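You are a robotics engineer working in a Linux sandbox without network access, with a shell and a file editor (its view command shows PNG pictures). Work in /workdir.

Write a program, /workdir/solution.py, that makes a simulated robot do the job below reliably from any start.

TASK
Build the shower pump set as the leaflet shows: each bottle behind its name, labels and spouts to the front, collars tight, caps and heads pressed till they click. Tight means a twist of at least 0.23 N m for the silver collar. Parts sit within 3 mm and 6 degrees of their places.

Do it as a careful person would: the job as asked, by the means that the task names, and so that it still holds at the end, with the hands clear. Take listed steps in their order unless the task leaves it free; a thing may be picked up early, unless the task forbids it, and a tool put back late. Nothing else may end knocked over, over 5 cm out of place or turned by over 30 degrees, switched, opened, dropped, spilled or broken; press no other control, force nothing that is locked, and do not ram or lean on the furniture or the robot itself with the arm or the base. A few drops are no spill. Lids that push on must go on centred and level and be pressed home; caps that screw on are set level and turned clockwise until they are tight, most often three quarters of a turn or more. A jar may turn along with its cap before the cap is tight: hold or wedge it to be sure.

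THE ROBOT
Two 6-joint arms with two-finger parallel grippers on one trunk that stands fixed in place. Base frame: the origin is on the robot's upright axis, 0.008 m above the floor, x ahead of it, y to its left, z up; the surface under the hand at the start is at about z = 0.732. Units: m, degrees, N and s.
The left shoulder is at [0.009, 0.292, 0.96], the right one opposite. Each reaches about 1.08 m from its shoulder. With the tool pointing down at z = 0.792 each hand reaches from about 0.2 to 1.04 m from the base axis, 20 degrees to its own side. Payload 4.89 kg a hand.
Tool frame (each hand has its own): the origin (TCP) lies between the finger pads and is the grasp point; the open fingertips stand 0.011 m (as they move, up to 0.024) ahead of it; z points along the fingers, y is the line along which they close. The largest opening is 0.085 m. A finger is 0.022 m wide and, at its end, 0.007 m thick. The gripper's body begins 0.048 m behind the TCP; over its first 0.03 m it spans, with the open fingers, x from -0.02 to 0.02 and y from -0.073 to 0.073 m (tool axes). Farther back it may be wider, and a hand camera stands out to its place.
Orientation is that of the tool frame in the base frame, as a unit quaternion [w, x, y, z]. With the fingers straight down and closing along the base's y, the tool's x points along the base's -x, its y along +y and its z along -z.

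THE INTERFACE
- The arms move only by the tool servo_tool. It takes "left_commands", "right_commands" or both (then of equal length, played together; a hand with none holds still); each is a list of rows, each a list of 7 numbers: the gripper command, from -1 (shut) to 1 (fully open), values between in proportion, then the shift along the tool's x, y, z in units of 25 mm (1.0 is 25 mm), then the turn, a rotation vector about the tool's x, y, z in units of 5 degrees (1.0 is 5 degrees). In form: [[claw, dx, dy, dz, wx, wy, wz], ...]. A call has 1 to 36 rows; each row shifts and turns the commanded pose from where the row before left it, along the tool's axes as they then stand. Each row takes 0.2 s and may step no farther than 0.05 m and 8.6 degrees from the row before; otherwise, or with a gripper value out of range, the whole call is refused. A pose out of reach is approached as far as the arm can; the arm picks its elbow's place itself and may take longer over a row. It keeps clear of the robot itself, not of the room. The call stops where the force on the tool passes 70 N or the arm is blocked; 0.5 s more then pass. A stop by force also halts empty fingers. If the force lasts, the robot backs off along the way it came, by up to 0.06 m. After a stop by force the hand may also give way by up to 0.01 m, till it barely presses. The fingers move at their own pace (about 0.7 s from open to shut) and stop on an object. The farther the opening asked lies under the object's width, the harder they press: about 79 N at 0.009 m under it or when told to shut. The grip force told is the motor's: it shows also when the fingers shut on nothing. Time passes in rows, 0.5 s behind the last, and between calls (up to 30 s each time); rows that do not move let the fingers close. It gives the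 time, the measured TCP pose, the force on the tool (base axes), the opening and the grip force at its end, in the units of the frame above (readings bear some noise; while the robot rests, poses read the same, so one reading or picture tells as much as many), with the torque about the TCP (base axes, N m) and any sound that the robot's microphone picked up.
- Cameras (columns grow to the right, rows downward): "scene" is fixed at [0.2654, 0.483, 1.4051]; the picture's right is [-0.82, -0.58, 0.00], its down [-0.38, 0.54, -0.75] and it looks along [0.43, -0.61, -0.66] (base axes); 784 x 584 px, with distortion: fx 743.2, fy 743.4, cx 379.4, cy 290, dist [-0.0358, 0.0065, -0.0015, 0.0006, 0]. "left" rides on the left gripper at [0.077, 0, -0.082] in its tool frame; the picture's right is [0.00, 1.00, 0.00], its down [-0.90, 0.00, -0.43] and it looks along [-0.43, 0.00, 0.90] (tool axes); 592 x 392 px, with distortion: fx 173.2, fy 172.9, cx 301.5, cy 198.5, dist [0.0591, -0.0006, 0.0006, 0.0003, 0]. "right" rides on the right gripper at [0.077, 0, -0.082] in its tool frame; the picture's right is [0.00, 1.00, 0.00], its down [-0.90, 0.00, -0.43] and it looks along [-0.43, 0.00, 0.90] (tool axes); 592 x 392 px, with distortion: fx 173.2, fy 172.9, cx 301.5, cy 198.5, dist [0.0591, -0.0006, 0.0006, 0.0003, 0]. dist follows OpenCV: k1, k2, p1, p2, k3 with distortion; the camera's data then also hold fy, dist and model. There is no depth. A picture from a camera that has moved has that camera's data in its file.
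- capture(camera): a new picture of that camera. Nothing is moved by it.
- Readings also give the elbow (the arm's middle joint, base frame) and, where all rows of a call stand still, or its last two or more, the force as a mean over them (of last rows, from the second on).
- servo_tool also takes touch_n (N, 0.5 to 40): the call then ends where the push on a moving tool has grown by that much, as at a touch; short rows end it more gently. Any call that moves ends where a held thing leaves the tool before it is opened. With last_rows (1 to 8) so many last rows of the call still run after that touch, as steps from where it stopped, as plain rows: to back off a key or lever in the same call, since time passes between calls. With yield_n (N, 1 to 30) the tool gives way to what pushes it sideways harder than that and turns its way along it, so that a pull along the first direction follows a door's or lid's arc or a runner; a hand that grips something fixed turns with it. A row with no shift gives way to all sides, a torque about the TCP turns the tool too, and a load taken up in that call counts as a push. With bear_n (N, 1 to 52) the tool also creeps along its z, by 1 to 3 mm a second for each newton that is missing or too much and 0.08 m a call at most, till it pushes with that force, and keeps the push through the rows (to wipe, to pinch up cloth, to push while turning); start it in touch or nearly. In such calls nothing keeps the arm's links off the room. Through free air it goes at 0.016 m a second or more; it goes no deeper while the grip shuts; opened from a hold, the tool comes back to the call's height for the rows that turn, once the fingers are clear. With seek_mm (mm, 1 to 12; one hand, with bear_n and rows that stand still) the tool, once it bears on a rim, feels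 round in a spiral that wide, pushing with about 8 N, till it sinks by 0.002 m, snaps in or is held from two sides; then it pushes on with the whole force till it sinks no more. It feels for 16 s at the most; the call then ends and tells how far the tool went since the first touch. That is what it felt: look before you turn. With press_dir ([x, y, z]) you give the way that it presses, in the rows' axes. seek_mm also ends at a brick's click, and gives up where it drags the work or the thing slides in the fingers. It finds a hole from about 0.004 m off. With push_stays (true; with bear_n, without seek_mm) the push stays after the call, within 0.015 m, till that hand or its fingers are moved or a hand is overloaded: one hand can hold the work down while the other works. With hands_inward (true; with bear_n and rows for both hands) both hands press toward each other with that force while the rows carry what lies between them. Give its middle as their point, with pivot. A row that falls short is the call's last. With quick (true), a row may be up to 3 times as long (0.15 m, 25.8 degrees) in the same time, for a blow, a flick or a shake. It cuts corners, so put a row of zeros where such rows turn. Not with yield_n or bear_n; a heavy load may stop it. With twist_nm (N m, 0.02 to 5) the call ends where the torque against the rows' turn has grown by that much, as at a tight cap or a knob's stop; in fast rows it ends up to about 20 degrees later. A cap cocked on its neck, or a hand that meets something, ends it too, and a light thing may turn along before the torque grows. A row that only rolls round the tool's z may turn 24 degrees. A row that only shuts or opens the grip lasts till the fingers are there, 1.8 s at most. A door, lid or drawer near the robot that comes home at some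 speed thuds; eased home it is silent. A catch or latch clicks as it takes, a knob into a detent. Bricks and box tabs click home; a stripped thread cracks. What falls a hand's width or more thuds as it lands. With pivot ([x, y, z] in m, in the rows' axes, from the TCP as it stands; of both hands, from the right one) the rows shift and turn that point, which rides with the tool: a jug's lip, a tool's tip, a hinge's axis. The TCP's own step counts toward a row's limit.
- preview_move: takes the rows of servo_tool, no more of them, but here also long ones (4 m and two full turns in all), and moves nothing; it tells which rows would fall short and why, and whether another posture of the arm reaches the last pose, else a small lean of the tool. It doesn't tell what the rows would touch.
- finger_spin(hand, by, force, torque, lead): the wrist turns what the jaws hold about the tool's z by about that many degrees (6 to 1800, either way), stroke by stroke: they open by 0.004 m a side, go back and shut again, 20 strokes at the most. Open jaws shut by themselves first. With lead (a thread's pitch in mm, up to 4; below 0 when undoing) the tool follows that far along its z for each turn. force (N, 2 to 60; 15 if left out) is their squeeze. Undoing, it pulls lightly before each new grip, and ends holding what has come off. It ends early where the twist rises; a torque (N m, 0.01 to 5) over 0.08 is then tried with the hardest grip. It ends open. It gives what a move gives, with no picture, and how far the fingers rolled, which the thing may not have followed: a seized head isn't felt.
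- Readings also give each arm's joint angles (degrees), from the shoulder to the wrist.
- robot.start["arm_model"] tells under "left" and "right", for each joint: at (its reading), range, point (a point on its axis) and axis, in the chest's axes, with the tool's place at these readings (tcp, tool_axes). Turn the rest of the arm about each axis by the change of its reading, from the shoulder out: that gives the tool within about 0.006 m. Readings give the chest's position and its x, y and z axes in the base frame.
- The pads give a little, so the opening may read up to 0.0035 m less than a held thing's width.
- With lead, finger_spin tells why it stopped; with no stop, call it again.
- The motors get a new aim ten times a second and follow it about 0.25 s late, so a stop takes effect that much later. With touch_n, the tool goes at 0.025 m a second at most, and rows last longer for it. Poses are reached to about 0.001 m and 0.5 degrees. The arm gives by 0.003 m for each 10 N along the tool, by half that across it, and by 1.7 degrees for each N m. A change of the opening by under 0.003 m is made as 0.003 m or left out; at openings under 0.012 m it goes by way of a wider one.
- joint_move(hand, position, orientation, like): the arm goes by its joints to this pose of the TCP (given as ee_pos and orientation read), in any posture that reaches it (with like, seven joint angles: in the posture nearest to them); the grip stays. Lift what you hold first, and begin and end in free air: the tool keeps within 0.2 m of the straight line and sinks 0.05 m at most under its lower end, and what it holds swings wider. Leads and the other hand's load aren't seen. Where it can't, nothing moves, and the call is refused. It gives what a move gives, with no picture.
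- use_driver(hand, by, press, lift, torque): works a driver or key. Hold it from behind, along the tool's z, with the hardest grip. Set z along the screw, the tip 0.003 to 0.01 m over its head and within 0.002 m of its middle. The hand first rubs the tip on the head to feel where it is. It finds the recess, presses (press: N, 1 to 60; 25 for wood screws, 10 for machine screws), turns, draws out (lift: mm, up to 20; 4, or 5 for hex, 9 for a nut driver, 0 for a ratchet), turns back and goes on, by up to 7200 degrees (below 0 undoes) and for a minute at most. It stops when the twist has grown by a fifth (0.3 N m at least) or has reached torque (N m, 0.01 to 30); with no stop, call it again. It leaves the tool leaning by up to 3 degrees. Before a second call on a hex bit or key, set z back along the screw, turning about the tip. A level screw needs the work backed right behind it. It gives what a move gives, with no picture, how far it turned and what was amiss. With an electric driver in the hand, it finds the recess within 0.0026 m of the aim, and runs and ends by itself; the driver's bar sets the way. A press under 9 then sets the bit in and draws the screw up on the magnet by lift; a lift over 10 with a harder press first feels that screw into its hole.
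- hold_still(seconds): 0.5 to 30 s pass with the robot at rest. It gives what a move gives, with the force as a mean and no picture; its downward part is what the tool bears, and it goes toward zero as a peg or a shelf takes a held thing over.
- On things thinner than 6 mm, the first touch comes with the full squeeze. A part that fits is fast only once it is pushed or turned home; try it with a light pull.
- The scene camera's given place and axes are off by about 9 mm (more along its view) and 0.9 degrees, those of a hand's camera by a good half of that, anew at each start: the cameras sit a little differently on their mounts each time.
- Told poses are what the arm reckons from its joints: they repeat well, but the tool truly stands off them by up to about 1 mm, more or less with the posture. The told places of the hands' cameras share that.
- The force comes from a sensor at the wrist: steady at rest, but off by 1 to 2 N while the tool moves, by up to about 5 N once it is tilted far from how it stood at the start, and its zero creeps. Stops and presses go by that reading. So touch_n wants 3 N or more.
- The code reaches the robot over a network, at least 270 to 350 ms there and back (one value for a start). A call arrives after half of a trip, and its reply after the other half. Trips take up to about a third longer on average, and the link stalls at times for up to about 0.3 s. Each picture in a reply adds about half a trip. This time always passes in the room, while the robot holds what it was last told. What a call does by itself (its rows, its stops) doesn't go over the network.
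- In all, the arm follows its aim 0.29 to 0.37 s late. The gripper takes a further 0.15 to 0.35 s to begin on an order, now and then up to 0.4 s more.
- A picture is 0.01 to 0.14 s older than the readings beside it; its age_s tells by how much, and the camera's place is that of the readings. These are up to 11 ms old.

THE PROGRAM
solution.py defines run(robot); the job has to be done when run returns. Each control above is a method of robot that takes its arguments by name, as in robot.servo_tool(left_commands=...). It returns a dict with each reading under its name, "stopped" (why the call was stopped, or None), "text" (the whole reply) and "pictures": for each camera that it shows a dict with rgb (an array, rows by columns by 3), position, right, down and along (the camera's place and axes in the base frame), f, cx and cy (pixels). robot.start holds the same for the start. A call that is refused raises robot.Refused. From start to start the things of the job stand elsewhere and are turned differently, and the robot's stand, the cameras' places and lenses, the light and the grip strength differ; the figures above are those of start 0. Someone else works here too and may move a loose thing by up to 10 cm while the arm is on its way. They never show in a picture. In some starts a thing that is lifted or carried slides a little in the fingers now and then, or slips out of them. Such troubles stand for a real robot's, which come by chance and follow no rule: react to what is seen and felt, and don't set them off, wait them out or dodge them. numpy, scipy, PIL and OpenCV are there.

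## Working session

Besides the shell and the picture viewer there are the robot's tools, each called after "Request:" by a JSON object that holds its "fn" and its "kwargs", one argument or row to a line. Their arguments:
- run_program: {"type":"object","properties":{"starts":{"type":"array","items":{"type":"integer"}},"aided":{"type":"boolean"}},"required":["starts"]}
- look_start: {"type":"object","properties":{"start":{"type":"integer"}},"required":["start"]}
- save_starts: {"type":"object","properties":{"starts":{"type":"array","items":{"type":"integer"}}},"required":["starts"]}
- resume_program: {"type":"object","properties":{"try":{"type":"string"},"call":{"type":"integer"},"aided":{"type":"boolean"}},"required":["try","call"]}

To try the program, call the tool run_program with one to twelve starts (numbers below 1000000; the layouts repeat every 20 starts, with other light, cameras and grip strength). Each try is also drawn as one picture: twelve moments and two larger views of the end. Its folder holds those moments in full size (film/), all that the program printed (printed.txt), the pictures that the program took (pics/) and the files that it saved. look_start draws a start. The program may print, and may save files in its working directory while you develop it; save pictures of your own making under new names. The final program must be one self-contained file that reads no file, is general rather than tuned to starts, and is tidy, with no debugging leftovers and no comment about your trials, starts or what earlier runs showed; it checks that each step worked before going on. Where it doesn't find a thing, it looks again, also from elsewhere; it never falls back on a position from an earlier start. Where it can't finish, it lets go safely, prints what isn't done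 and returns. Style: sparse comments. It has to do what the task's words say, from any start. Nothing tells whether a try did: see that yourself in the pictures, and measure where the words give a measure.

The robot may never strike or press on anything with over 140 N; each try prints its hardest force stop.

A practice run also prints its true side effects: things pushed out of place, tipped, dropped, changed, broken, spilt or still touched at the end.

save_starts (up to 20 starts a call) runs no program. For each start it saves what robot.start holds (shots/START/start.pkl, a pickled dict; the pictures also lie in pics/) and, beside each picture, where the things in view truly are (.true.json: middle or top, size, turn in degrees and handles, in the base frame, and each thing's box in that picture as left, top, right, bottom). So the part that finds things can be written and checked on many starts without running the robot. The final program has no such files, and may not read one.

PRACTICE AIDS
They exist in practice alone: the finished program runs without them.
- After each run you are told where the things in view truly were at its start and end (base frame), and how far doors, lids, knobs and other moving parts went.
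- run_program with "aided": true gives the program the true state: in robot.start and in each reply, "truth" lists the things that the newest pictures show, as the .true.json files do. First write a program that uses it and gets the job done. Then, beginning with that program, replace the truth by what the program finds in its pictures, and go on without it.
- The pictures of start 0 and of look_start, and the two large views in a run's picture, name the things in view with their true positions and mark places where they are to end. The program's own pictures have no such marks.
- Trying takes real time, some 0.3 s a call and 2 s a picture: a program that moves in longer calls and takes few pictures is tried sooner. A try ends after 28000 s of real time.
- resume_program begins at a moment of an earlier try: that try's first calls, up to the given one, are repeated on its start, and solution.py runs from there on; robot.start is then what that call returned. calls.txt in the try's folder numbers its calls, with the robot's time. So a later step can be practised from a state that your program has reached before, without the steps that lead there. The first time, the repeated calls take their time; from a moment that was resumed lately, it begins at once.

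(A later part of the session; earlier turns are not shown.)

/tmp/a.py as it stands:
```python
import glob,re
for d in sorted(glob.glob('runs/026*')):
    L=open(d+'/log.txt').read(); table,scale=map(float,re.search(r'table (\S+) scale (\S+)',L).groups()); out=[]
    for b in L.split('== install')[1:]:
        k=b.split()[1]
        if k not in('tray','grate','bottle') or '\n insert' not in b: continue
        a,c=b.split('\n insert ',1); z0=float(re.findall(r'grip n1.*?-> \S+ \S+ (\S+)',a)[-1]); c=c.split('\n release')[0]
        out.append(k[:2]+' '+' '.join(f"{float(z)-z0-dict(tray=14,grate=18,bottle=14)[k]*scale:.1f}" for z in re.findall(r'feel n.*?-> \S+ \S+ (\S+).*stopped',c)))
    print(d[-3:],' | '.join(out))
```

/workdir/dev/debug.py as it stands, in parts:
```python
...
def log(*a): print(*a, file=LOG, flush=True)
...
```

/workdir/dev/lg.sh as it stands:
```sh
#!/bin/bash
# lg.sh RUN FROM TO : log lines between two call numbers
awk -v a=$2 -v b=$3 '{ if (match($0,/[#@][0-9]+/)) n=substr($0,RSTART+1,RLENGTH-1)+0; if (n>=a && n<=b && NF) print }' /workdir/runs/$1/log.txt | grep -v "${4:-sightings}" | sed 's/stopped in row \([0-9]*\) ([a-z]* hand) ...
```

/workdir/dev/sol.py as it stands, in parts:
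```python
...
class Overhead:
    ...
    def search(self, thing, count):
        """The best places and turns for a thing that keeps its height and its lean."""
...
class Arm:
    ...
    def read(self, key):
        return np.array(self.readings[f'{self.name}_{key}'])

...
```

Request:
{"fn": "run_program", "kwargs": {
  "starts": [124,125,126,127,128,129,130,131,132,133,134,135],
  "aided": true
}}

```text
start 124: the program ran to its end; ended at 2773 s after 865 calls; force stops 0; side effects: none; picture: runs/027_start124/film.png
truly, at the start (base frame, m): pump stand middle [0.746, -0.074, 0.807], turned -89.0 degrees; black drip tray middle [0.545, -0.105, 0.744], turned -33.0 degrees; drip grate middle [0.493, -0.279, 0.748], turned 19.0 degrees; shampoo refill bottle middle [0.813, 0.314, 0.801], turned -70.0 degrees; white pump middle [0.811, -0.271, 0.831], turned -94.0 degrees; conditioner refill bottle middle [0.825, 0.109, 0.801], turned -107.0 degrees; white pump middle [0.807, -0.319, 0.831], turned -94.0 degrees; body wash refill bottle middle [0.806, 0.233, 0.801], turned -114.0 degrees; white pump middle [0.803, -0.366, 0.831], turned -94.0 degrees; bamboo top plate middle [0.543, 0.231, 0.741], turned -92.0 degrees; silver collar middle [0.752, 0.103, 0.744], turned -111.0 degrees; black pump head middle [0.694, -0.25, 0.746], turned 111.0 degrees; silver collar middle [0.608, 0.039, 0.744], turned -120.0 degrees; black pump head middle [0.667, -0.299, 0.746], turned -94.0 degrees; silver collar middle [0.655, 0.107, 0.744], turned 82.0 degrees; black pump head middle [0.634, -0.367, 0.746], turned 152.0 degrees
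truly, at the end (base frame, m): pump stand middle [0.484, -0.145, 0.807], turned -88.0 degrees; black drip tray middle [0.446, -0.145, 0.759], turned 91.0 degrees; drip grate middle [0.446, -0.146, 0.767], turned 92.0 degrees; shampoo refill bottle middle [0.518, -0.077, 0.816], turned -88.0 degrees; white pump middle [0.518, -0.077, 0.844], turned 151.0 degrees; conditioner refill bottle middle [0.521, -0.143, 0.816], turned -88.0 degrees; white pump middle [0.521, -0.143, 0.844], turned -180.0 degrees; body wash refill bottle middle [0.522, -0.21, 0.816], turned -90.0 degrees; white pump middle [0.522, -0.21, 0.844], turned 175.0 degrees; bamboo top plate middle [0.521, -0.143, 0.862], turned -88.0 degrees; silver collar middle [0.522, -0.21, 0.88], turned -76.0 degrees; black pump head middle [0.502, -0.143, 0.923], turned -89.0 degrees; silver collar middle [0.518, -0.077, 0.88], turned 66.0 degrees; black pump head middle [0.5, -0.078, 0.923], turned -89.0 degrees; silver collar middle [0.521, -0.143, 0.88], turned 58.0 degrees; black pump head middle [0.51, -0.179, 0.878], turned 108.0 degrees
@24 ('tray', 0) Trying again: the hand met something on its way to the tray.
@79 ('bottle', 0) Trying again: the part slipped out.
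@261 ('pump', 1) Trying again: the part slipped out.
@432 ('head', 0) Trying again: the part slipped out.
@509 ('head', 1) Trying again: the part slipped out.
@582 ('head', 1) Trying again: the part slipped out.
@697 ('head', 2) Trying again: stopped in row 1 (right hand): the held thing left the tool; the commanded pose is now the measured one.
@705 ('head', 2) Trying again: the head was not gripped.
@759 ('head', 2) Trying again: the part slipped out.
Trying again: the head was not found.
Trying again: the head was not found.
Trying again: the head was not found.
Stopped: the head was not found. Not fitted: head 3

start 125: the program ran to its end; ended at 1182 s after 460 calls; force stops 0; side effects: none; picture: runs/027_start125/film.png
truly, at the start (base frame, m): pump stand middle [0.743, -0.001, 0.8], turned -85.0 degrees; black drip tray middle [0.537, 0.039, 0.743], turned 35.0 degrees; drip grate middle [0.863, -0.009, 0.746], turned 105.0 degrees; shampoo refill bottle middle [0.825, 0.261, 0.795], turned -82.0 degrees; white pump middle [0.858, -0.218, 0.822], turned -101.0 degrees; conditioner refill bottle middle [0.841, 0.171, 0.795], turned -60.0 degrees; white pump middle [0.849, -0.261, 0.822], turned -101.0 degrees; body wash refill bottle middle [0.74, 0.294, 0.795], turned -100.0 degrees; white pump middle [0.841, -0.304, 0.822], turned -101.0 degrees; bamboo top plate middle [0.511, 0.261, 0.739], turned 74.0 degrees; silver collar middle [0.753, 0.208, 0.742], turned 136.0 degrees; black pump head middle [0.642, -0.187, 0.744], turned -85.0 degrees; silver collar middle [0.671, 0.189, 0.742], turned -114.0 degrees; black pump head middle [0.725, -0.207, 0.744], turned -31.0 degrees; silver collar middle [0.656, 0.317, 0.742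], turned -75.0 degrees; black pump head middle [0.743, -0.309, 0.744], turned -65.0 degrees
truly, at the end (base frame, m): pump stand middle [0.694, 0.006, 0.8], turned -85.0 degrees; black drip tray middle [0.66, 0.003, 0.756], turned 95.0 degrees; drip grate middle [0.66, 0.003, 0.764], turned -85.0 degrees; shampoo refill bottle middle [0.722, 0.069, 0.808], turned -86.0 degrees; white pump middle [0.722, 0.069, 0.834], turned -157.0 degrees; conditioner refill bottle middle [0.727, 0.008, 0.808], turned -85.0 degrees; white pump middle [0.733, -0.052, 0.834], turned 149.0 degrees; body wash refill bottle middle [0.733, -0.052, 0.808], turned -86.0 degrees; white pump middle [0.727, 0.008, 0.834], turned -39.0 degrees; bamboo top plate middle [0.727, 0.009, 0.85], turned 95.0 degrees; silver collar middle [0.722, 0.069, 0.867], turned 47.0 degrees; black pump head middle [0.705, 0.067, 0.906], turned -84.0 degrees; silver collar middle [0.727, 0.008, 0.867], turned 97.0 degrees; black pump head middle [0.71, 0.007, 0.906], turned -85.0 degrees; silver collar middle [0.733, -0.052, 0.867], turned -135.0 degrees; black pump head middle [0.716, -0.053, 0.906], turned -86.0 degrees
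@382 ('head', 0) Trying again: the part slipped out.

start 126: the program ran to its end; ended at 3073 s after 917 calls; force stops 0; side effects: none; picture: runs/027_start126/film.png
truly, at the start (base frame, m): pump stand middle [0.796, -0.121, 0.82], turned 179.0 degrees; black drip tray middle [0.591, -0.103, 0.759], turned 101.0 degrees; drip grate middle [0.59, -0.319, 0.762], turned -63.0 degrees; shampoo refill bottle middle [0.886, 0.315, 0.814], turned -56.0 degrees; white pump middle [0.802, -0.298, 0.843], turned -98.0 degrees; conditioner refill bottle middle [0.906, 0.076, 0.814], turned -111.0 degrees; white pump middle [0.796, -0.345, 0.843], turned -98.0 degrees; body wash refill bottle middle [0.914, 0.19, 0.814], turned -79.0 degrees; white pump middle [0.789, -0.391, 0.843], turned -98.0 degrees; bamboo top plate middle [0.616, 0.222, 0.755], turned -106.0 degrees; silver collar middle [0.817, 0.001, 0.758], turned 155.0 degrees; black pump head middle [0.733, -0.226, 0.76], turned -97.0 degrees; silver collar middle [0.722, 0.186, 0.758], turned -107.0 degrees; black pump head middle [0.708, -0.289, 0.76], turned -94.0 degrees; silver collar middle [0.784, 0.158, 0.758], turned 154.0 degrees; black pump head middle [0.704, -0.345, 0.76], turned -94.0 degrees
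truly, at the end (base frame, m): pump stand middle [0.62, -0.055, 0.82], turned 179.0 degrees; black drip tray middle [0.621, -0.017, 0.773], turned -1.0 degrees; drip grate middle [0.622, -0.018, 0.781], turned -1.0 degrees; shampoo refill bottle middle [0.684, -0.09, 0.829], turned 179.0 degrees; white pump middle [0.684, -0.09, 0.856], turned 57.0 degrees; conditioner refill bottle middle [0.62, -0.089, 0.829], turned 179.0 degrees; white pump middle [0.62, -0.089, 0.856], turned 90.0 degrees; body wash refill bottle middle [0.555, -0.088, 0.829], turned 179.0 degrees; white pump middle [0.555, -0.088, 0.856], turned 88.0 degrees; bamboo top plate middle [0.619, -0.089, 0.873], turned 179.0 degrees; silver collar middle [0.684, -0.09, 0.891], turned -17.0 degrees; black pump head middle [0.684, -0.072, 0.933], turned 179.0 degrees; silver collar middle [0.62, -0.089, 0.891], turned 76.0 degrees; black pump head middle [0.62, -0.071, 0.933], turned 178.0 degrees; silver collar middle [0.555, -0.088, 0.891], turned -53.0 degrees; black pump head middle [0.555, -0.07, 0.932], turned 180.0 degrees
@391 ('head', 0) Trying again: the part slipped out.
@474 ('head', 2) Trying again: the part slipped out.
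@527 ('head', 2) Trying again: the head has moved.
@533 ('head', 2) Trying again: the head has moved.
@580 ('head', 2) Trying again: the head has moved.
@584 ('head', 2) Trying again: the head has moved.
@643 ('head', 2) Trying again: the head was not found.
@703 ('head', 2) Trying again: the hand met something on its way to the head.
@741 ('head', 2) Trying again: the hand met something on its way to the head.
@779 ('head', 2) Trying again: the hand met something on its way to the head.
@839 ('head', 2) Trying again: the head does not sit right.
@860 ('head', 2) Trying again: the part slipped out.

start 127: the program ran to its end; ended at 1557 s after 598 calls; force stops 0; side effects: none; picture: runs/027_start127/film.png
truly, at the start (base frame, m): pump stand middle [0.85, -0.064, 0.804], turned -165.0 degrees; black drip tray middle [0.664, -0.062, 0.747], turned -95.0 degrees; drip grate middle [0.551, -0.083, 0.75], turned -59.0 degrees; shampoo refill bottle middle [0.933, 0.248, 0.798], turned -123.0 degrees; white pump middle [0.84, -0.329, 0.825], turned -96.0 degrees; conditioner refill bottle middle [0.812, 0.084, 0.798], turned 138.0 degrees; white pump middle [0.835, -0.372, 0.825], turned -96.0 degrees; body wash refill bottle middle [0.894, 0.127, 0.798], turned 18.0 degrees; white pump middle [0.831, -0.415, 0.825], turned -96.0 degrees; bamboo top plate middle [0.545, 0.16, 0.744], turned 127.0 degrees; silver collar middle [0.722, 0.087, 0.746], turned -90.0 degrees; black pump head middle [0.686, -0.253, 0.748], turned -95.0 degrees; silver collar middle [0.713, 0.155, 0.746], turned -122.0 degrees; black pump head middle [0.687, -0.207, 0.748], turned -76.0 degrees; silver collar middle [0.755, 0.256, 0.746], turned -59.0 degrees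; black pump head middle [0.664, -0.31, 0.748], turned -64.0 degrees
truly, at the end (base frame, m): pump stand middle [0.65, -0.055, 0.804], turned -165.0 degrees; black drip tray middle [0.642, -0.021, 0.76], turned -165.0 degrees; drip grate middle [0.642, -0.022, 0.768], turned -165.0 degrees; shampoo refill bottle middle [0.717, -0.072, 0.812], turned -165.0 degrees; white pump middle [0.717, -0.072, 0.837], turned -126.0 degrees; conditioner refill bottle middle [0.658, -0.086, 0.812], turned -166.0 degrees; white pump middle [0.659, -0.086, 0.837], turned 74.0 degrees; body wash refill bottle middle [0.601, -0.101, 0.812], turned -165.0 degrees; white pump middle [0.601, -0.101, 0.837], turned 74.0 degrees; bamboo top plate middle [0.658, -0.087, 0.853], turned 15.0 degrees; silver collar middle [0.717, -0.072, 0.869], turned -137.0 degrees; black pump head middle [0.597, -0.085, 0.908], turned -165.0 degrees; silver collar middle [0.658, -0.086, 0.869], turned -3.0 degrees; black pump head middle [0.654, -0.07, 0.908], turned -165.0 degrees; silver collar middle [0.601, -0.101, 0.869], turned -135.0 degrees; black pump head middle [0.713, -0.055, 0.909], turned -165.0 degrees
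@94 ('tray', 0) Trying again: the tray does not go into its seat.
@274 ('pump', 0) Trying again: the part slipped out.
@348 ('collar', 0) Trying again: the part slipped out.
@409 ('collar', 1) Trying again: the collar has moved.
@463 ('collar', 2) Trying again: the part slipped out.
@483 ('collar', 2) Trying again: the part slipped out.

start 128: the program ran to its end; ended at 2112 s after 732 calls; force stops 0; side effects: none; picture: runs/027_start128/film.png
truly, at the start (base frame, m): pump stand middle [0.74, -0.079, 0.795], turned -97.0 degrees; black drip tray middle [0.55, -0.096, 0.739], turned 18.0 degrees; drip grate middle [0.42, -0.229, 0.742], turned 2.0 degrees; shampoo refill bottle middle [0.799, 0.263, 0.79], turned -80.0 degrees; white pump middle [0.747, -0.274, 0.817], turned -96.0 degrees; conditioner refill bottle middle [0.747, 0.084, 0.79], turned -6.0 degrees; white pump middle [0.742, -0.317, 0.817], turned -96.0 degrees; body wash refill bottle middle [0.83, 0.186, 0.79], turned 166.0 degrees; white pump middle [0.738, -0.36, 0.817], turned -96.0 degrees; bamboo top plate middle [0.604, 0.149, 0.735], turned -102.0 degrees; silver collar middle [0.681, 0.089, 0.738], turned -84.0 degrees; black pump head middle [0.573, -0.195, 0.74], turned -124.0 degrees; silver collar middle [0.769, 0.186, 0.738], turned -27.0 degrees; black pump head middle [0.65, -0.245, 0.74], turned -57.0 degrees; silver collar middle [0.694, 0.218, 0.738], turned 57.0 degrees; black pump head middle [0.63, -0.378, 0.74], turned -176.0 degrees
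truly, at the end (base frame, m): pump stand middle [0.44, 0.005, 0.795], turned -97.0 degrees; black drip tray middle [0.406, 0.009, 0.752], turned 82.0 degrees; drip grate middle [0.407, 0.01, 0.759], turned -97.0 degrees; shampoo refill bottle middle [0.479, 0.06, 0.803], turned -97.0 degrees; white pump middle [0.479, 0.06, 0.828], turned 143.0 degrees; conditioner refill bottle middle [0.472, 0.002, 0.803], turned -97.0 degrees; white pump middle [0.472, 0.002, 0.828], turned 173.0 degrees; body wash refill bottle middle [0.464, -0.058, 0.803], turned -97.0 degrees; white pump middle [0.464, -0.058, 0.828], turned 142.0 degrees; bamboo top plate middle [0.472, 0.002, 0.845], turned -97.0 degrees; silver collar middle [0.479, 0.06, 0.861], turned -172.0 degrees; black pump head middle [0.462, 0.062, 0.899], turned -97.0 degrees; silver collar middle [0.464, -0.058, 0.861], turned 126.0 degrees; black pump head middle [0.456, 0.004, 0.899], turned -97.0 degrees; silver collar middle [0.472, 0.002, 0.861], turned -149.0 degrees; black pump head middle [0.448, -0.056, 0.899], turned -97.0 degrees
@188 ('cap', 1) Trying again: the part slipped out.
@237 ('cap', 1) Trying again: a pose was out of reach.
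@251 ('cap', 1) Trying again: a pose was out of reach.
@548 ('head', 1) Trying again: the part slipped out.
@568 ('head', 1) Trying again: the head has moved.
@595 ('head', 2) Trying again: the part slipped out.
@619 ('head', 2) Trying again: the part slipped out.
@640 ('head', 2) Trying again: the part slipped out.

start 129: the program ran to its end; ended at 1236 s after 534 calls; force stops 0; side effects: none; picture: runs/027_start129/film.png
truly, at the start (base frame, m): pump stand middle [0.697, -0.039, 0.807], turned -137.0 degrees; black drip tray middle [0.497, -0.081, 0.752], turned -79.0 degrees; drip grate middle [0.419, -0.268, 0.755], turned -35.0 degrees; shampoo refill bottle middle [0.679, 0.336, 0.802], turned -178.0 degrees; white pump middle [0.769, -0.249, 0.828], turned -66.0 degrees; conditioner refill bottle middle [0.777, 0.152, 0.802], turned -69.0 degrees; white pump middle [0.786, -0.288, 0.828], turned -66.0 degrees; body wash refill bottle middle [0.695, 0.248, 0.802], turned -90.0 degrees; white pump middle [0.803, -0.326, 0.828], turned -66.0 degrees; bamboo top plate middle [0.433, 0.191, 0.748], turned -151.0 degrees; silver collar middle [0.522, 0.066, 0.751], turned -75.0 degrees; black pump head middle [0.582, -0.226, 0.753], turned -117.0 degrees; silver collar middle [0.677, 0.123, 0.751], turned -71.0 degrees; black pump head middle [0.669, -0.286, 0.753], turned -91.0 degrees; silver collar middle [0.631, 0.215, 0.751], turned -110.0 degrees; black pump head middle [0.676, -0.349, 0.753], turned -135.0 degrees
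truly, at the end (base frame, m): pump stand middle [0.698, -0.039, 0.807], turned -137.0 degrees; black drip tray middle [0.675, -0.015, 0.765], turned 43.0 degrees; drip grate middle [0.675, -0.015, 0.772], turned 43.0 degrees; shampoo refill bottle middle [0.763, -0.023, 0.815], turned -137.0 degrees; white pump middle [0.763, -0.022, 0.839], turned 124.0 degrees; conditioner refill bottle middle [0.721, -0.063, 0.815], turned -137.0 degrees; white pump middle [0.72, -0.063, 0.839], turned 134.0 degrees; body wash refill bottle middle [0.678, -0.102, 0.815], turned -137.0 degrees; white pump middle [0.678, -0.102, 0.839], turned 100.0 degrees; bamboo top plate middle [0.72, -0.063, 0.855], turned 43.0 degrees; silver collar middle [0.721, -0.063, 0.871], turned 19.0 degrees; black pump head middle [0.752, -0.01, 0.909], turned -138.0 degrees; silver collar middle [0.763, -0.023, 0.871], turned -11.0 degrees; black pump head middle [0.667, -0.09, 0.909], turned -137.0 degrees; silver collar middle [0.678, -0.102, 0.871], turned -47.0 degrees; black pump head middle [0.709, -0.051, 0.909], turned -138.0 degrees
@101 ('tray', 0) Trying again: the tray does not go into its seat.

start 130: the program ran to its end; ended at 1023 s after 337 calls; force stops 0; side effects: ps bottle1 on the floor; picture: runs/027_start130/film.png
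truly, at the start (base frame, m): pump stand middle [0.837, -0.095, 0.816], turned -74.0 degrees; black drip tray middle [0.566, -0.099, 0.758], turned 154.0 degrees; drip grate middle [0.642, -0.281, 0.761], turned 81.0 degrees; shampoo refill bottle middle [0.879, 0.29, 0.81], turned -107.0 degrees; white pump middle [0.847, -0.31, 0.838], turned -87.0 degrees; conditioner refill bottle middle [0.855, 0.107, 0.81], turned -98.0 degrees; white pump middle [0.85, -0.355, 0.838], turned -87.0 degrees; body wash refill bottle middle [0.82, 0.191, 0.81], turned -108.0 degrees; white pump middle [0.853, -0.399, 0.838], turned -87.0 degrees; bamboo top plate middle [0.575, 0.118, 0.754], turned -21.0 degrees; silver collar middle [0.699, 0.001, 0.757], turned 68.0 degrees; black pump head middle [0.751, -0.268, 0.759], turned -92.0 degrees; silver collar middle [0.748, 0.13, 0.757], turned -87.0 degrees; black pump head middle [0.76, -0.318, 0.759], turned -89.0 degrees; silver collar middle [0.778, 0.255, 0.757], turned -80.0 degrees; black pump head middle [0.744, -0.392, 0.759], turned -73.0 degrees
truly, at the end (base frame, m): pump stand middle [0.573, -0.1, 0.816], turned -74.0 degrees; black drip tray middle [0.539, -0.111, 0.771], turned 107.0 degrees; drip grate middle [0.539, -0.11, 0.779], turned 106.0 degrees; white pump middle [0.847, -0.31, 0.838], turned -87.0 degrees; conditioner refill bottle middle [0.867, 0.109, 0.81], turned -119.0 degrees; white pump middle [0.85, -0.355, 0.838], turned -87.0 degrees; body wash refill bottle middle [0.82, 0.191, 0.81], turned -108.0 degrees; white pump middle [0.853, -0.399, 0.838], turned -87.0 degrees; bamboo top plate middle [0.575, 0.118, 0.754], turned -21.0 degrees; silver collar middle [0.699, 0.001, 0.757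], turned 68.0 degrees; black pump head middle [0.751, -0.268, 0.759], turned -92.0 degrees; silver collar middle [0.748, 0.13, 0.757], turned -87.0 degrees; black pump head middle [0.76, -0.318, 0.759], turned -89.0 degrees; silver collar middle [0.778, 0.255, 0.757], turned -80.0 degrees; black pump head middle [0.744, -0.392, 0.759], turned -73.0 degrees; post cap middle [0.691, 0.279, 0.759], turned -83.0 degrees
@84 ('bottle', 0) Trying again: the part slipped out.
@103 ('bottle', 0) Trying again: the part slipped out.
@166 ('bottle', 0) Trying again: the part slipped out.
@231 ('bottle', 0) Trying again: the part slipped out.
Trying again: the bottle was not found.
Trying again: the bottle was not found.
Trying again: the bottle was not found.
Stopped: the bottle was not found. Not fitted: bottle 1, bottle 2, bottle 3, plate 1, cap 1, cap 2, pump 1, pump 2, pump 3, collar 1, collar 2, collar 3, head 1, head 2, head 3

start 131: the program ran to its end; ended at 1702 s after 586 calls; force stops 0; side effects: none; picture: runs/027_start131/film.png
truly, at the start (base frame, m): pump stand middle [0.666, 0.028, 0.813], turned -87.0 degrees; black drip tray middle [0.793, 0.013, 0.754], turned -97.0 degrees; drip grate middle [0.47, -0.286, 0.758], turned 51.0 degrees; shampoo refill bottle middle [0.794, 0.416, 0.808], turned -58.0 degrees; white pump middle [0.729, -0.177, 0.836], turned -72.0 degrees; conditioner refill bottle middle [0.762, 0.248, 0.808], turned -61.0 degrees; white pump middle [0.743, -0.22, 0.836], turned -72.0 degrees; body wash refill bottle middle [0.683, 0.345, 0.808], turned -34.0 degrees; white pump middle [0.756, -0.263, 0.836], turned -72.0 degrees; bamboo top plate middle [0.405, 0.303, 0.751], turned 50.0 degrees; silver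 collar middle [0.665, 0.245, 0.754], turned -94.0 degrees; black pump head middle [0.492, -0.072, 0.756], turned -103.0 degrees; silver collar middle [0.549, 0.243, 0.754], turned -65.0 degrees; black pump head middle [0.623, -0.186, 0.756], turned -68.0 degrees; silver collar middle [0.58, 0.322, 0.754], turned -99.0 degrees; black pump head middle [0.528, -0.128, 0.756], turned -67.0 degrees
truly, at the end (base frame, m): pump stand middle [0.666, 0.028, 0.813], turned -87.0 degrees; black drip tray middle [0.63, 0.025, 0.768], turned 94.0 degrees; drip grate middle [0.631, 0.025, 0.776], turned 93.0 degrees; shampoo refill bottle middle [0.696, 0.092, 0.822], turned -87.0 degrees; white pump middle [0.696, 0.092, 0.848], turned 152.0 degrees; conditioner refill bottle middle [0.7, 0.03, 0.822], turned -88.0 degrees; white pump middle [0.7, 0.03, 0.848], turned 177.0 degrees; body wash refill bottle middle [0.703, -0.032, 0.822], turned -88.0 degrees; white pump middle [0.703, -0.032, 0.848], turned -177.0 degrees; bamboo top plate middle [0.699, 0.03, 0.865], turned 94.0 degrees; silver collar middle [0.696, 0.092, 0.882], turned 142.0 degrees; black pump head middle [0.678, 0.091, 0.922], turned -87.0 degrees; silver collar middle [0.7, 0.03, 0.882], turned 171.0 degrees; black pump head middle [0.623, -0.186, 0.756], turned -68.0 degrees; silver collar middle [0.703, -0.032, 0.882], turned 171.0 degrees; black pump head middle [0.68, 0.029, 0.915], turned -87.0 degrees
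@25 ('tray', 0) Trying again: the hand met something on its way to the tray.
@443 ('head', 1) Trying again: the part slipped out.
Trying again: the head was not found.
Trying again: the head was not found.
Trying again: the head was not found.
@585 ('head', 1) Trying again: the head cannot be reached.
@585 ('head', 1) Trying again: the head cannot be reached.
@585 ('head', 1) Trying again: the head cannot be reached.
@585 ('head', 1) Stopped: the head cannot be reached. Not fitted: head 2, head 3

start 132: the program ran to its end; ended at 3444 s after 1109 calls; force stops 0; side effects: none; picture: runs/027_start132/film.png
truly, at the start (base frame, m): pump stand middle [0.766, -0.197, 0.802], turned 75.0 degrees; black drip tray middle [0.554, -0.218, 0.745], turned 53.0 degrees; drip grate middle [0.422, -0.416, 0.748], turned 41.0 degrees; shampoo refill bottle middle [0.85, 0.079, 0.796], turned -102.0 degrees; white pump middle [0.762, -0.417, 0.823], turned -111.0 degrees; conditioner refill bottle middle [0.743, -0.015, 0.796], turned -119.0 degrees; white pump middle [0.746, -0.457, 0.823], turned -111.0 degrees; body wash refill bottle middle [0.779, 0.076, 0.796], turned -104.0 degrees; white pump middle [0.73, -0.498, 0.823], turned -111.0 degrees; bamboo top plate middle [0.513, 0.166, 0.742], turned -109.0 degrees; silver collar middle [0.665, -0.048, 0.745], turned -62.0 degrees; black pump head middle [0.565, -0.344, 0.747], turned -82.0 degrees; silver collar middle [0.657, 0.028, 0.745], turned -98.0 degrees; black pump head middle [0.645, -0.387, 0.747], turned -93.0 degrees; silver collar middle [0.65, 0.132, 0.745], turned 14.0 degrees; black pump head middle [0.615, -0.474, 0.747], turned -81.0 degrees
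truly, at the end (base frame, m): pump stand middle [0.517, -0.16, 0.802], turned 75.0 degrees; black drip tray middle [0.551, -0.169, 0.759], turned -104.0 degrees; drip grate middle [0.55, -0.168, 0.766], turned -105.0 degrees; shampoo refill bottle middle [0.469, -0.209, 0.81], turned 75.0 degrees; white pump middle [0.47, -0.209, 0.835], turned 5.0 degrees; conditioner refill bottle middle [0.485, -0.151, 0.81], turned 74.0 degrees; white pump middle [0.485, -0.151, 0.835], turned -13.0 degrees; body wash refill bottle middle [0.5, -0.094, 0.81], turned 74.0 degrees; white pump middle [0.5, -0.094, 0.835], turned -58.0 degrees; bamboo top plate middle [0.485, -0.152, 0.851], turned 75.0 degrees; silver collar middle [0.469, -0.209, 0.868], turned -151.0 degrees; black pump head middle [0.486, -0.213, 0.906], turned 75.0 degrees; silver collar middle [0.5, -0.094, 0.867], turned -146.0 degrees; black pump head middle [0.559, -0.181, 0.771], turned 44.0 degrees; silver collar middle [0.485, -0.151, 0.868], turned -103.0 degrees; black pump head middle [0.615, -0.474, 0.747], turned -81.0 degrees
@311 ('collar', 1) Trying again: the part slipped out.
@479 ('collar', 2) Trying again: the part slipped out.
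@500 ('collar', 2) Trying again: the part slipped out.
@577 ('collar', 2) Trying again: the part slipped out.
@630 ('collar', 2) Trying again: the part slipped out.
@652 ('collar', 2) Trying again: the part slipped out.
@727 ('collar', 2) Trying again: the part slipped out.
@764 ('collar', 2) Trying again: the part slipped out.
@785 ('collar', 2) Trying again: the part slipped out.
@807 ('collar', 2) Trying again: the part slipped out.
@853 ('collar', 2) Trying again: the part slipped out.
@878 ('collar', 2) Trying again: the part slipped out.
@1038 ('head', 1) Trying again: the part slipped out.
@1075 ('head', 1) Trying again: the hand met something on its way to the head.
@1107 ('head', 1) Trying again: the head cannot be reached.
@1107 ('head', 1) Trying again: the head cannot be reached.
@1107 ('head', 1) Trying again: the head cannot be reached.
@1107 ('head', 1) Stopped: the head cannot be reached. Not fitted: head 2, head 3

start 133: the program ran to its end; ended at 2012 s after 717 calls; force stops 0; side effects: none; picture: runs/027_start133/film.png
truly, at the start (base frame, m): pump stand middle [0.746, -0.137, 0.8], turned -84.0 degrees; black drip tray middle [0.909, -0.163, 0.745], turned 90.0 degrees; drip grate middle [0.568, -0.389, 0.748], turned -169.0 degrees; shampoo refill bottle middle [0.864, 0.2, 0.795], turned -109.0 degrees; white pump middle [0.886, -0.34, 0.822], turned -103.0 degrees; conditioner refill bottle middle [0.773, 0.058, 0.795], turned -86.0 degrees; white pump middle [0.877, -0.381, 0.822], turned -103.0 degrees; body wash refill bottle middle [0.885, 0.004, 0.795], turned -78.0 degrees; white pump middle [0.867, -0.422, 0.822], turned -103.0 degrees; bamboo top plate middle [0.521, -0.04, 0.742], turned 72.0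 degrees; silver collar middle [0.709, 0.046, 0.744], turned 30.0 degrees; black pump head middle [0.687, -0.301, 0.746], turned -125.0 degrees; silver collar middle [0.622, 0.051, 0.744], turned -81.0 degrees; black pump head middle [0.717, -0.368, 0.746], turned 94.0 degrees; silver collar middle [0.589, 0.115, 0.744], turned -62.0 degrees; black pump head middle [0.765, -0.314, 0.746], turned -82.0 degrees
truly, at the end (base frame, m): pump stand middle [0.456, 0.215, 0.8], turned -99.0 degrees; black drip tray middle [0.423, 0.221, 0.758], turned 81.0 degrees; drip grate middle [0.423, 0.22, 0.765], turned 81.0 degrees; shampoo refill bottle middle [0.497, 0.268, 0.808], turned -99.0 degrees; white pump middle [0.479, 0.152, 0.833], turned 112.0 degrees; conditioner refill bottle middle [0.488, 0.21, 0.808], turned -99.0 degrees; white pump middle [0.488, 0.21, 0.833], turned 170.0 degrees; body wash refill bottle middle [0.479, 0.152, 0.808], turned -99.0 degrees; white pump middle [0.497, 0.268, 0.833], turned 168.0 degrees; bamboo top plate middle [0.487, 0.21, 0.849], turned 81.0 degrees; silver collar middle [0.479, 0.152, 0.865], turned -69.0 degrees; black pump head middle [0.481, 0.271, 0.902], turned -99.0 degrees; silver collar middle [0.488, 0.21, 0.865], turned -121.0 degrees; black pump head middle [0.463, 0.154, 0.902], turned -98.0 degrees; silver collar middle [0.497, 0.268, 0.865], turned -162.0 degrees; black pump head middle [0.472, 0.213, 0.902], turned -99.0 degrees
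@434 ('head', 1) Trying again: the part slipped out.
@456 ('head', 1) Trying again: the part slipped out.
@505 ('head', 1) Trying again: the part slipped out.
@612 ('head', 2) Trying again: the part slipped out.

start 134: the program ran to its end; ended at 2654 s after 905 calls; force stops 0; side effects: ps head2 on the floor; picture: runs/027_start134/film.png
truly, at the start (base frame, m): pump stand middle [0.872, -0.098, 0.81], turned 63.0 degrees; black drip tray middle [0.603, -0.185, 0.755], turned 86.0 degrees; drip grate middle [0.6, -0.387, 0.758], turned 77.0 degrees; shampoo refill bottle middle [0.968, 0.242, 0.805], turned 109.0 degrees; white pump middle [0.844, -0.326, 0.831], turned -78.0 degrees; conditioner refill bottle middle [0.844, 0.088, 0.805], turned -85.0 degrees; white pump middle [0.852, -0.367, 0.831], turned -78.0 degrees; body wash refill bottle middle [0.842, 0.201, 0.805], turned -137.0 degrees; white pump middle [0.861, -0.409, 0.831], turned -78.0 degrees; bamboo top plate middle [0.658, 0.035, 0.752], turned -77.0 degrees; silver collar middle [0.781, 0.084, 0.755], turned -83.0 degrees; black pump head middle [0.686, -0.123, 0.756], turned -118.0 degrees; silver collar middle [0.714, 0.186, 0.755], turned -102.0 degrees; black pump head middle [0.682, -0.243, 0.756], turned -69.0 degrees; silver collar middle [0.773, 0.232, 0.755], turned -119.0 degrees; black pump head middle [0.712, -0.331, 0.756], turned -61.0 degrees
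truly, at the end (base frame, m): pump stand middle [0.531, -0.234, 0.81], turned 63.0 degrees; black drip tray middle [0.561, -0.249, 0.768], turned 62.0 degrees; drip grate middle [0.561, -0.25, 0.775], turned -117.0 degrees; shampoo refill bottle middle [0.477, -0.27, 0.818], turned 63.0 degrees; white pump middle [0.476, -0.27, 0.843], turned -29.0 degrees; conditioner refill bottle middle [0.504, -0.219, 0.818], turned 63.0 degrees; white pump middle [0.503, -0.219, 0.843], turned -31.0 degrees; body wash refill bottle middle [0.53, -0.167, 0.818], turned 61.0 degrees; white pump middle [0.53, -0.167, 0.843], turned 96.0 degrees; bamboo top plate middle [0.503, -0.219, 0.859], turned 63.0 degrees; silver collar middle [0.477, -0.27, 0.875], turned 26.0 degrees; black pump head middle [0.491, -0.278, 0.912], turned 63.0 degrees; silver collar middle [0.504, -0.219, 0.875], turned -91.0 degrees; black pump head middle [-0.237, -0.625, 0.015], turned -74.0 degrees; silver collar middle [0.53, -0.167, 0.875], turned -105.0 degrees; black pump head middle [0.518, -0.226, 0.912], turned 62.0 degrees
@36 ('tray', 0) Trying again: the tray does not sit right.
@96 ('bottle', 0) Trying again: the part slipped out.
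@113 ('tray', 0) Trying again: the tray has moved.
@566 ('head', 0) Trying again: the head does not sit right.
@583 ('head', 0) Trying again: the part slipped out.
Trying again: the head was not found.
@684 ('head', 0) Trying again: the head was not gripped.
Trying again: the head was not found.
@818 ('head', 2) Trying again: the head was not gripped.
@865 ('head', 2) Trying again: the head was not gripped.
@903 ('head', 2) Trying again: the head cannot be reached.
@903 ('head', 2) Trying again: the head cannot be reached.
@903 ('head', 2) Trying again: the head cannot be reached.
@903 ('head', 2) Stopped: the head cannot be reached. Not fitted: head 3

start 135: the program ran to its end; ended at 3367 s after 1112 calls; force stops 0; side effects: none; picture: runs/027_start135/film.png
truly, at the start (base frame, m): pump stand middle [0.795, -0.164, 0.81], turned 79.0 degrees; black drip tray middle [0.549, -0.075, 0.748], turned 163.0 degrees; drip grate middle [0.499, -0.246, 0.752], turned 35.0 degrees; shampoo refill bottle middle [0.828, 0.204, 0.804], turned 77.0 degrees; white pump middle [0.783, -0.356, 0.834], turned -92.0 degrees; conditioner refill bottle middle [0.846, 0.022, 0.804], turned -121.0 degrees; white pump middle [0.782, -0.403, 0.834], turned -92.0 degrees; body wash refill bottle middle [0.825, 0.106, 0.804], turned -66.0 degrees; white pump middle [0.78, -0.45, 0.834], turned -92.0 degrees; bamboo top plate middle [0.461, 0.122, 0.745], turned -139.0 degrees; silver collar middle [0.724, 0.042, 0.748], turned 175.0 degrees; black pump head middle [0.636, -0.2, 0.75], turned -44.0 degrees; silver collar middle [0.622, 0.044, 0.748], turned -98.0 degrees; black pump head middle [0.685, -0.342, 0.75], turned -74.0 degrees; silver collar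 middle [0.624, 0.112, 0.748], turned -95.0 degrees; black pump head middle [0.533, -0.426, 0.75], turned -61.0 degrees
truly, at the end (base frame, m): pump stand middle [0.516, -0.146, 0.81], turned 79.0 degrees; black drip tray middle [0.553, -0.154, 0.763], turned -102.0 degrees; drip grate middle [0.553, -0.154, 0.771], turned -101.0 degrees; shampoo refill bottle middle [0.469, -0.202, 0.819], turned 79.0 degrees; white pump middle [0.469, -0.202, 0.846], turned -17.0 degrees; conditioner refill bottle middle [0.481, -0.139, 0.819], turned 77.0 degrees; white pump middle [0.481, -0.139, 0.846], turned -19.0 degrees; body wash refill bottle middle [0.493, -0.075, 0.819], turned 79.0 degrees; white pump middle [0.494, -0.075, 0.846], turned -68.0 degrees; bamboo top plate middle [0.481, -0.139, 0.864], turned 79.0 degrees; silver collar middle [0.469, -0.202, 0.882], turned 23.0 degrees; black pump head middle [0.487, -0.206, 0.924], turned 80.0 degrees; silver collar middle [0.493, -0.075, 0.882], turned -152.0 degrees; silver collar middle [0.481, -0.139, 0.882], turned 120.0 degrees; black pump head middle [0.499, -0.143, 0.924], turned 78.0 degrees; post cap middle [0.504, -0.026, 0.88], turned 40.0 degrees
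@59 ('grate', 0) Trying again: the part slipped out.
@77 ('grate', 0) Trying again: the hand met something on its way to the grate.
@98 ('grate', 0) Trying again: the grate was not gripped.
@115 ('grate', 0) Trying again: the grate has moved.
@166 ('bottle', 0) Trying again: the part slipped out.
@235 ('bottle', 1) Trying again: the part slipped out.
@261 ('bottle', 1) Trying again: the part slipped out.
@320 ('bottle', 2) Trying again: the part slipped out.
@404 ('bottle', 2) Trying again: the part slipped out.
@426 ('bottle', 2) Trying again: the part slipped out.
@463 ('bottle', 2) Trying again: the part slipped out.
@484 ('bottle', 2) Trying again: a pose was out of reach.
@501 ('bottle', 2) Trying again: the part slipped out.
@611 ('pump', 0) Trying again: the part slipped out.
@646 ('pump', 1) Trying again: the part slipped out.
@683 ('pump', 2) Trying again: the part slipped out.
@706 ('pump', 2) Trying again: the part slipped out.
@749 ('collar', 0) Trying again: the part slipped out.
@807 ('collar', 0) Trying again: the part slipped out.
@1077 ('head', 2) Trying again: the part slipped out.
```

```bash
cd /workdir; cp /tmp/a.py /dev/null; cat > dev/touch.py <<'EOF'
import glob,re,sys
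for d in sorted(glob.glob(f'runs/{sys.argv[1]}*')):
    L=open(d+'/log.txt').read(); table,scale=map(float,re.search(r'table (\S+) scale (\S+)',L).groups()); out=[]
    for b in L.split('== install')[1:]:
        k=b.split()[1]
        if k not in sys.argv[2:] or '\n insert' not in b: continue
        a,c=b.split('\n insert ',1); z0=float(re.findall(r'grip n1.*?-> \S+ \S+ (\S+)',a)[-1]); c=c.split('\n release')[0].split('TROUBLE')[0]
        out.append(k[:2]+' '+' '.join(f"{float(z)-z0-dict(tray=14,grate=18,bottle=14)[k]*scale:.1f}" for z in re.findall(r'feel n.*?-> \S+ \S+ (\S+).*stopped',c)))
    print(d[-3:],scale,' | '.join(out))
EOF
python dev/touch.py 027 tray; dev/lg.sh 027_start127 25 52 "align\| go n" | awk '!/held_at/ || !s[$2]++' | cut -c1-110; grep -h TEXT runs/027*/log.txt | cut -c1-330
```

```text
124 1.065 tr 0.1 | tr -14.7
125 0.974 tr -0.1
126 1.036 tr 0.1
127 0.958 tr 4.2 4.1 4.7 4.6 4.2 2.4 4.5 4.5 4.3 4.6 4.4 4.5 | tr -0.1
128 0.958 tr 4.5 0.1
129 0.936 tr 9.2 9.4 9.9 12.3 9.9 9.9 9.7 9.6 9.9 9.8 9.4 11.0 | tr -0.0
130 0.985 tr -0.2
131 1.001 tr -0.0
132 0.959 tr 5.4 5.4 4.0 0.2
133 0.939 tr 0.3
134 0.934 tr 0.0 | tr -13.3 -13.2 -11.5 -8.7 -13.6 | tr -8.4 -8.3 -13.2
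135 1.045 tr 4.7 4.5 4.6 0.4
fit1 @25 track tray 0.80 d 0.3 0.1 0.0 r 0.0 0.0 -0.1
#26 t79 r grip n1 g37 -> 663.6 -62.4 769.4 y84.9 F -0.3 -0.5 1.4 T -0.02 gap 40.3/18  
insert @26 right tray 663.7 -61.7 739.2 y85 t0 [0.0 -34.5 13.4 y180 t0]
#27 t85 r travel n22 g37 -> 839.7 -32.4 823.7 y14.7 F -0.8 -0.5 -0.2 T 0.01 gap 40.3/17  
fit2 @28 track stand 0.80 d 0.8 -0.4 0.0 r 0.0 0.0 -0.1
fit3 @28 held_at tray 0.66 d 0.6 -0.1 -0.0 r -0.1 0.1 0.1
fit6 @28 sight stand 0.92 d 0.2 0.7 1.0 r -0.2 0.2 -0.0
#30 t89 r feel n4 g37 -> 840.1 -31.3 798.3 y14.7 F 0.3 -0.2 0.4 T 0.02 gap 40.3/18  
fit7 @31 held_at tray 0.65 d -0.4 -1.0 0.4 r -0.1 -0.0 -0.8
fit10 @31 sight stand 0.90 d 0.1 -0.2 0.8 r -0.2 0.1 0.0
#34 t94 r feel n8 g37 -> 840.2 -30.3 787.0 y15.6 F 0.5 0.5 -0.3 T 0.0 gap 40.3/18 STOP7 touch
fit11 @36 held_at tray 0.63 d 0.3 0.6 0.1 r 0.1 -1.2 -0.3
fit14 @36 sight stand 0.90 d 0.1 0.7 1.0 r -0.2 0.1 0.0
#38 t100 r feel n8 g37 -> 839.4 -31.7 786.9 y15.6 F 0.2 -0.1 0.2 T -0.01 gap 40.3/17 STOP7 touch
fit15 @40 held_at tray 0.62 d -0.2 -0.1 -0.0 r -0.1 1.3 0.2
fit18 @40 sight stand 0.90 d 0.0 -0.2 0.6 r -0.2 0.1 0.0
#42 t106 r feel n8 g37 -> 840.7 -29.5 787.5 y15.6 F 0.0 0.1 0.8 T 0.02 gap 40.3/18 STOP7 touch
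fit19 @44 held_at tray 0.64 d -0.0 0.1 0.1 r 0.0 -0.6 -0.2
fit22 @44 sight stand 0.90 d -0.0 0.2 0.9 r -0.3 0.1 -0.0
#48 t114 r feel n7 g37 -> 841.5 -31.1 787.4 y15.6 F -0.1 -0.4 1.5 T 0.01 gap 40.3/18 STOP6 touch
fit23 @50 held_at tray 0.65 d 0.0 -0.4 0.1 r -0.1 0.3 0.4
fit26 @50 sight stand 0.90 d 0.0 -0.1 0.6 r -0.3 0.1 0.0
#52 t119 r feel n8 g37 -> 840.1 -30.3 787.0 y15.6 F 0.1 0.0 0.4 T -0.01 gap 40.3/18 STOP7 touch
TEXT t: 614.2 left_ee_pos: [0.4277, -0.2685, 0.7814] left_orientation: [0.273, 0.672, 0.657, 0.205] left_contact_force: [-0.3, -0.4, 0.2] left_ft_torque: [0.04, -0.02, 0.08] left_finger_gap: 0.018 left_finger_force: 21.7 left_joint angles: [61.1, 52.9, 0.0, 86.0, 165.9, 120.6, -37.7] left_elbow: [0.217, 0.1199, 1.2169] left hand
TEXT t: 648.1 left_ee_pos: [0.4298, -0.2333, 0.7878] left_orientation: [-0.053, 0.742, 0.562, 0.361] left_contact_force: [-0.4, -1.1, -2.5] left_ft_torque: [0.31, -0.21, 0.07] left_finger_gap: 0.018 left_finger_force: 21.7 left_joint angles: [62.2, 58.3, 0.0, 60.8, 103.4, 130.3, -37.7] left_elbow: [0.222, 0.0971, 1.1828] left ha
TEXT t: 1515.5 left_ee_pos: [0.3786, 0.6202, 1.0784] left_orientation: [0.002, -0.001, 1.0, -0.002] left_contact_force: [-0.1, 0.1, -1.5] left_ft_torque: [-0.03, 0.01, 0.0] left_finger_gap: 0.0601 left_finger_force: 0.1 left_joint angles: [-53.2, -19.0, 0.0, 115.0, 95.9, 89.6, -53.1] left_elbow: [-0.017, 0.305, 1.3619] right_ee_
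```

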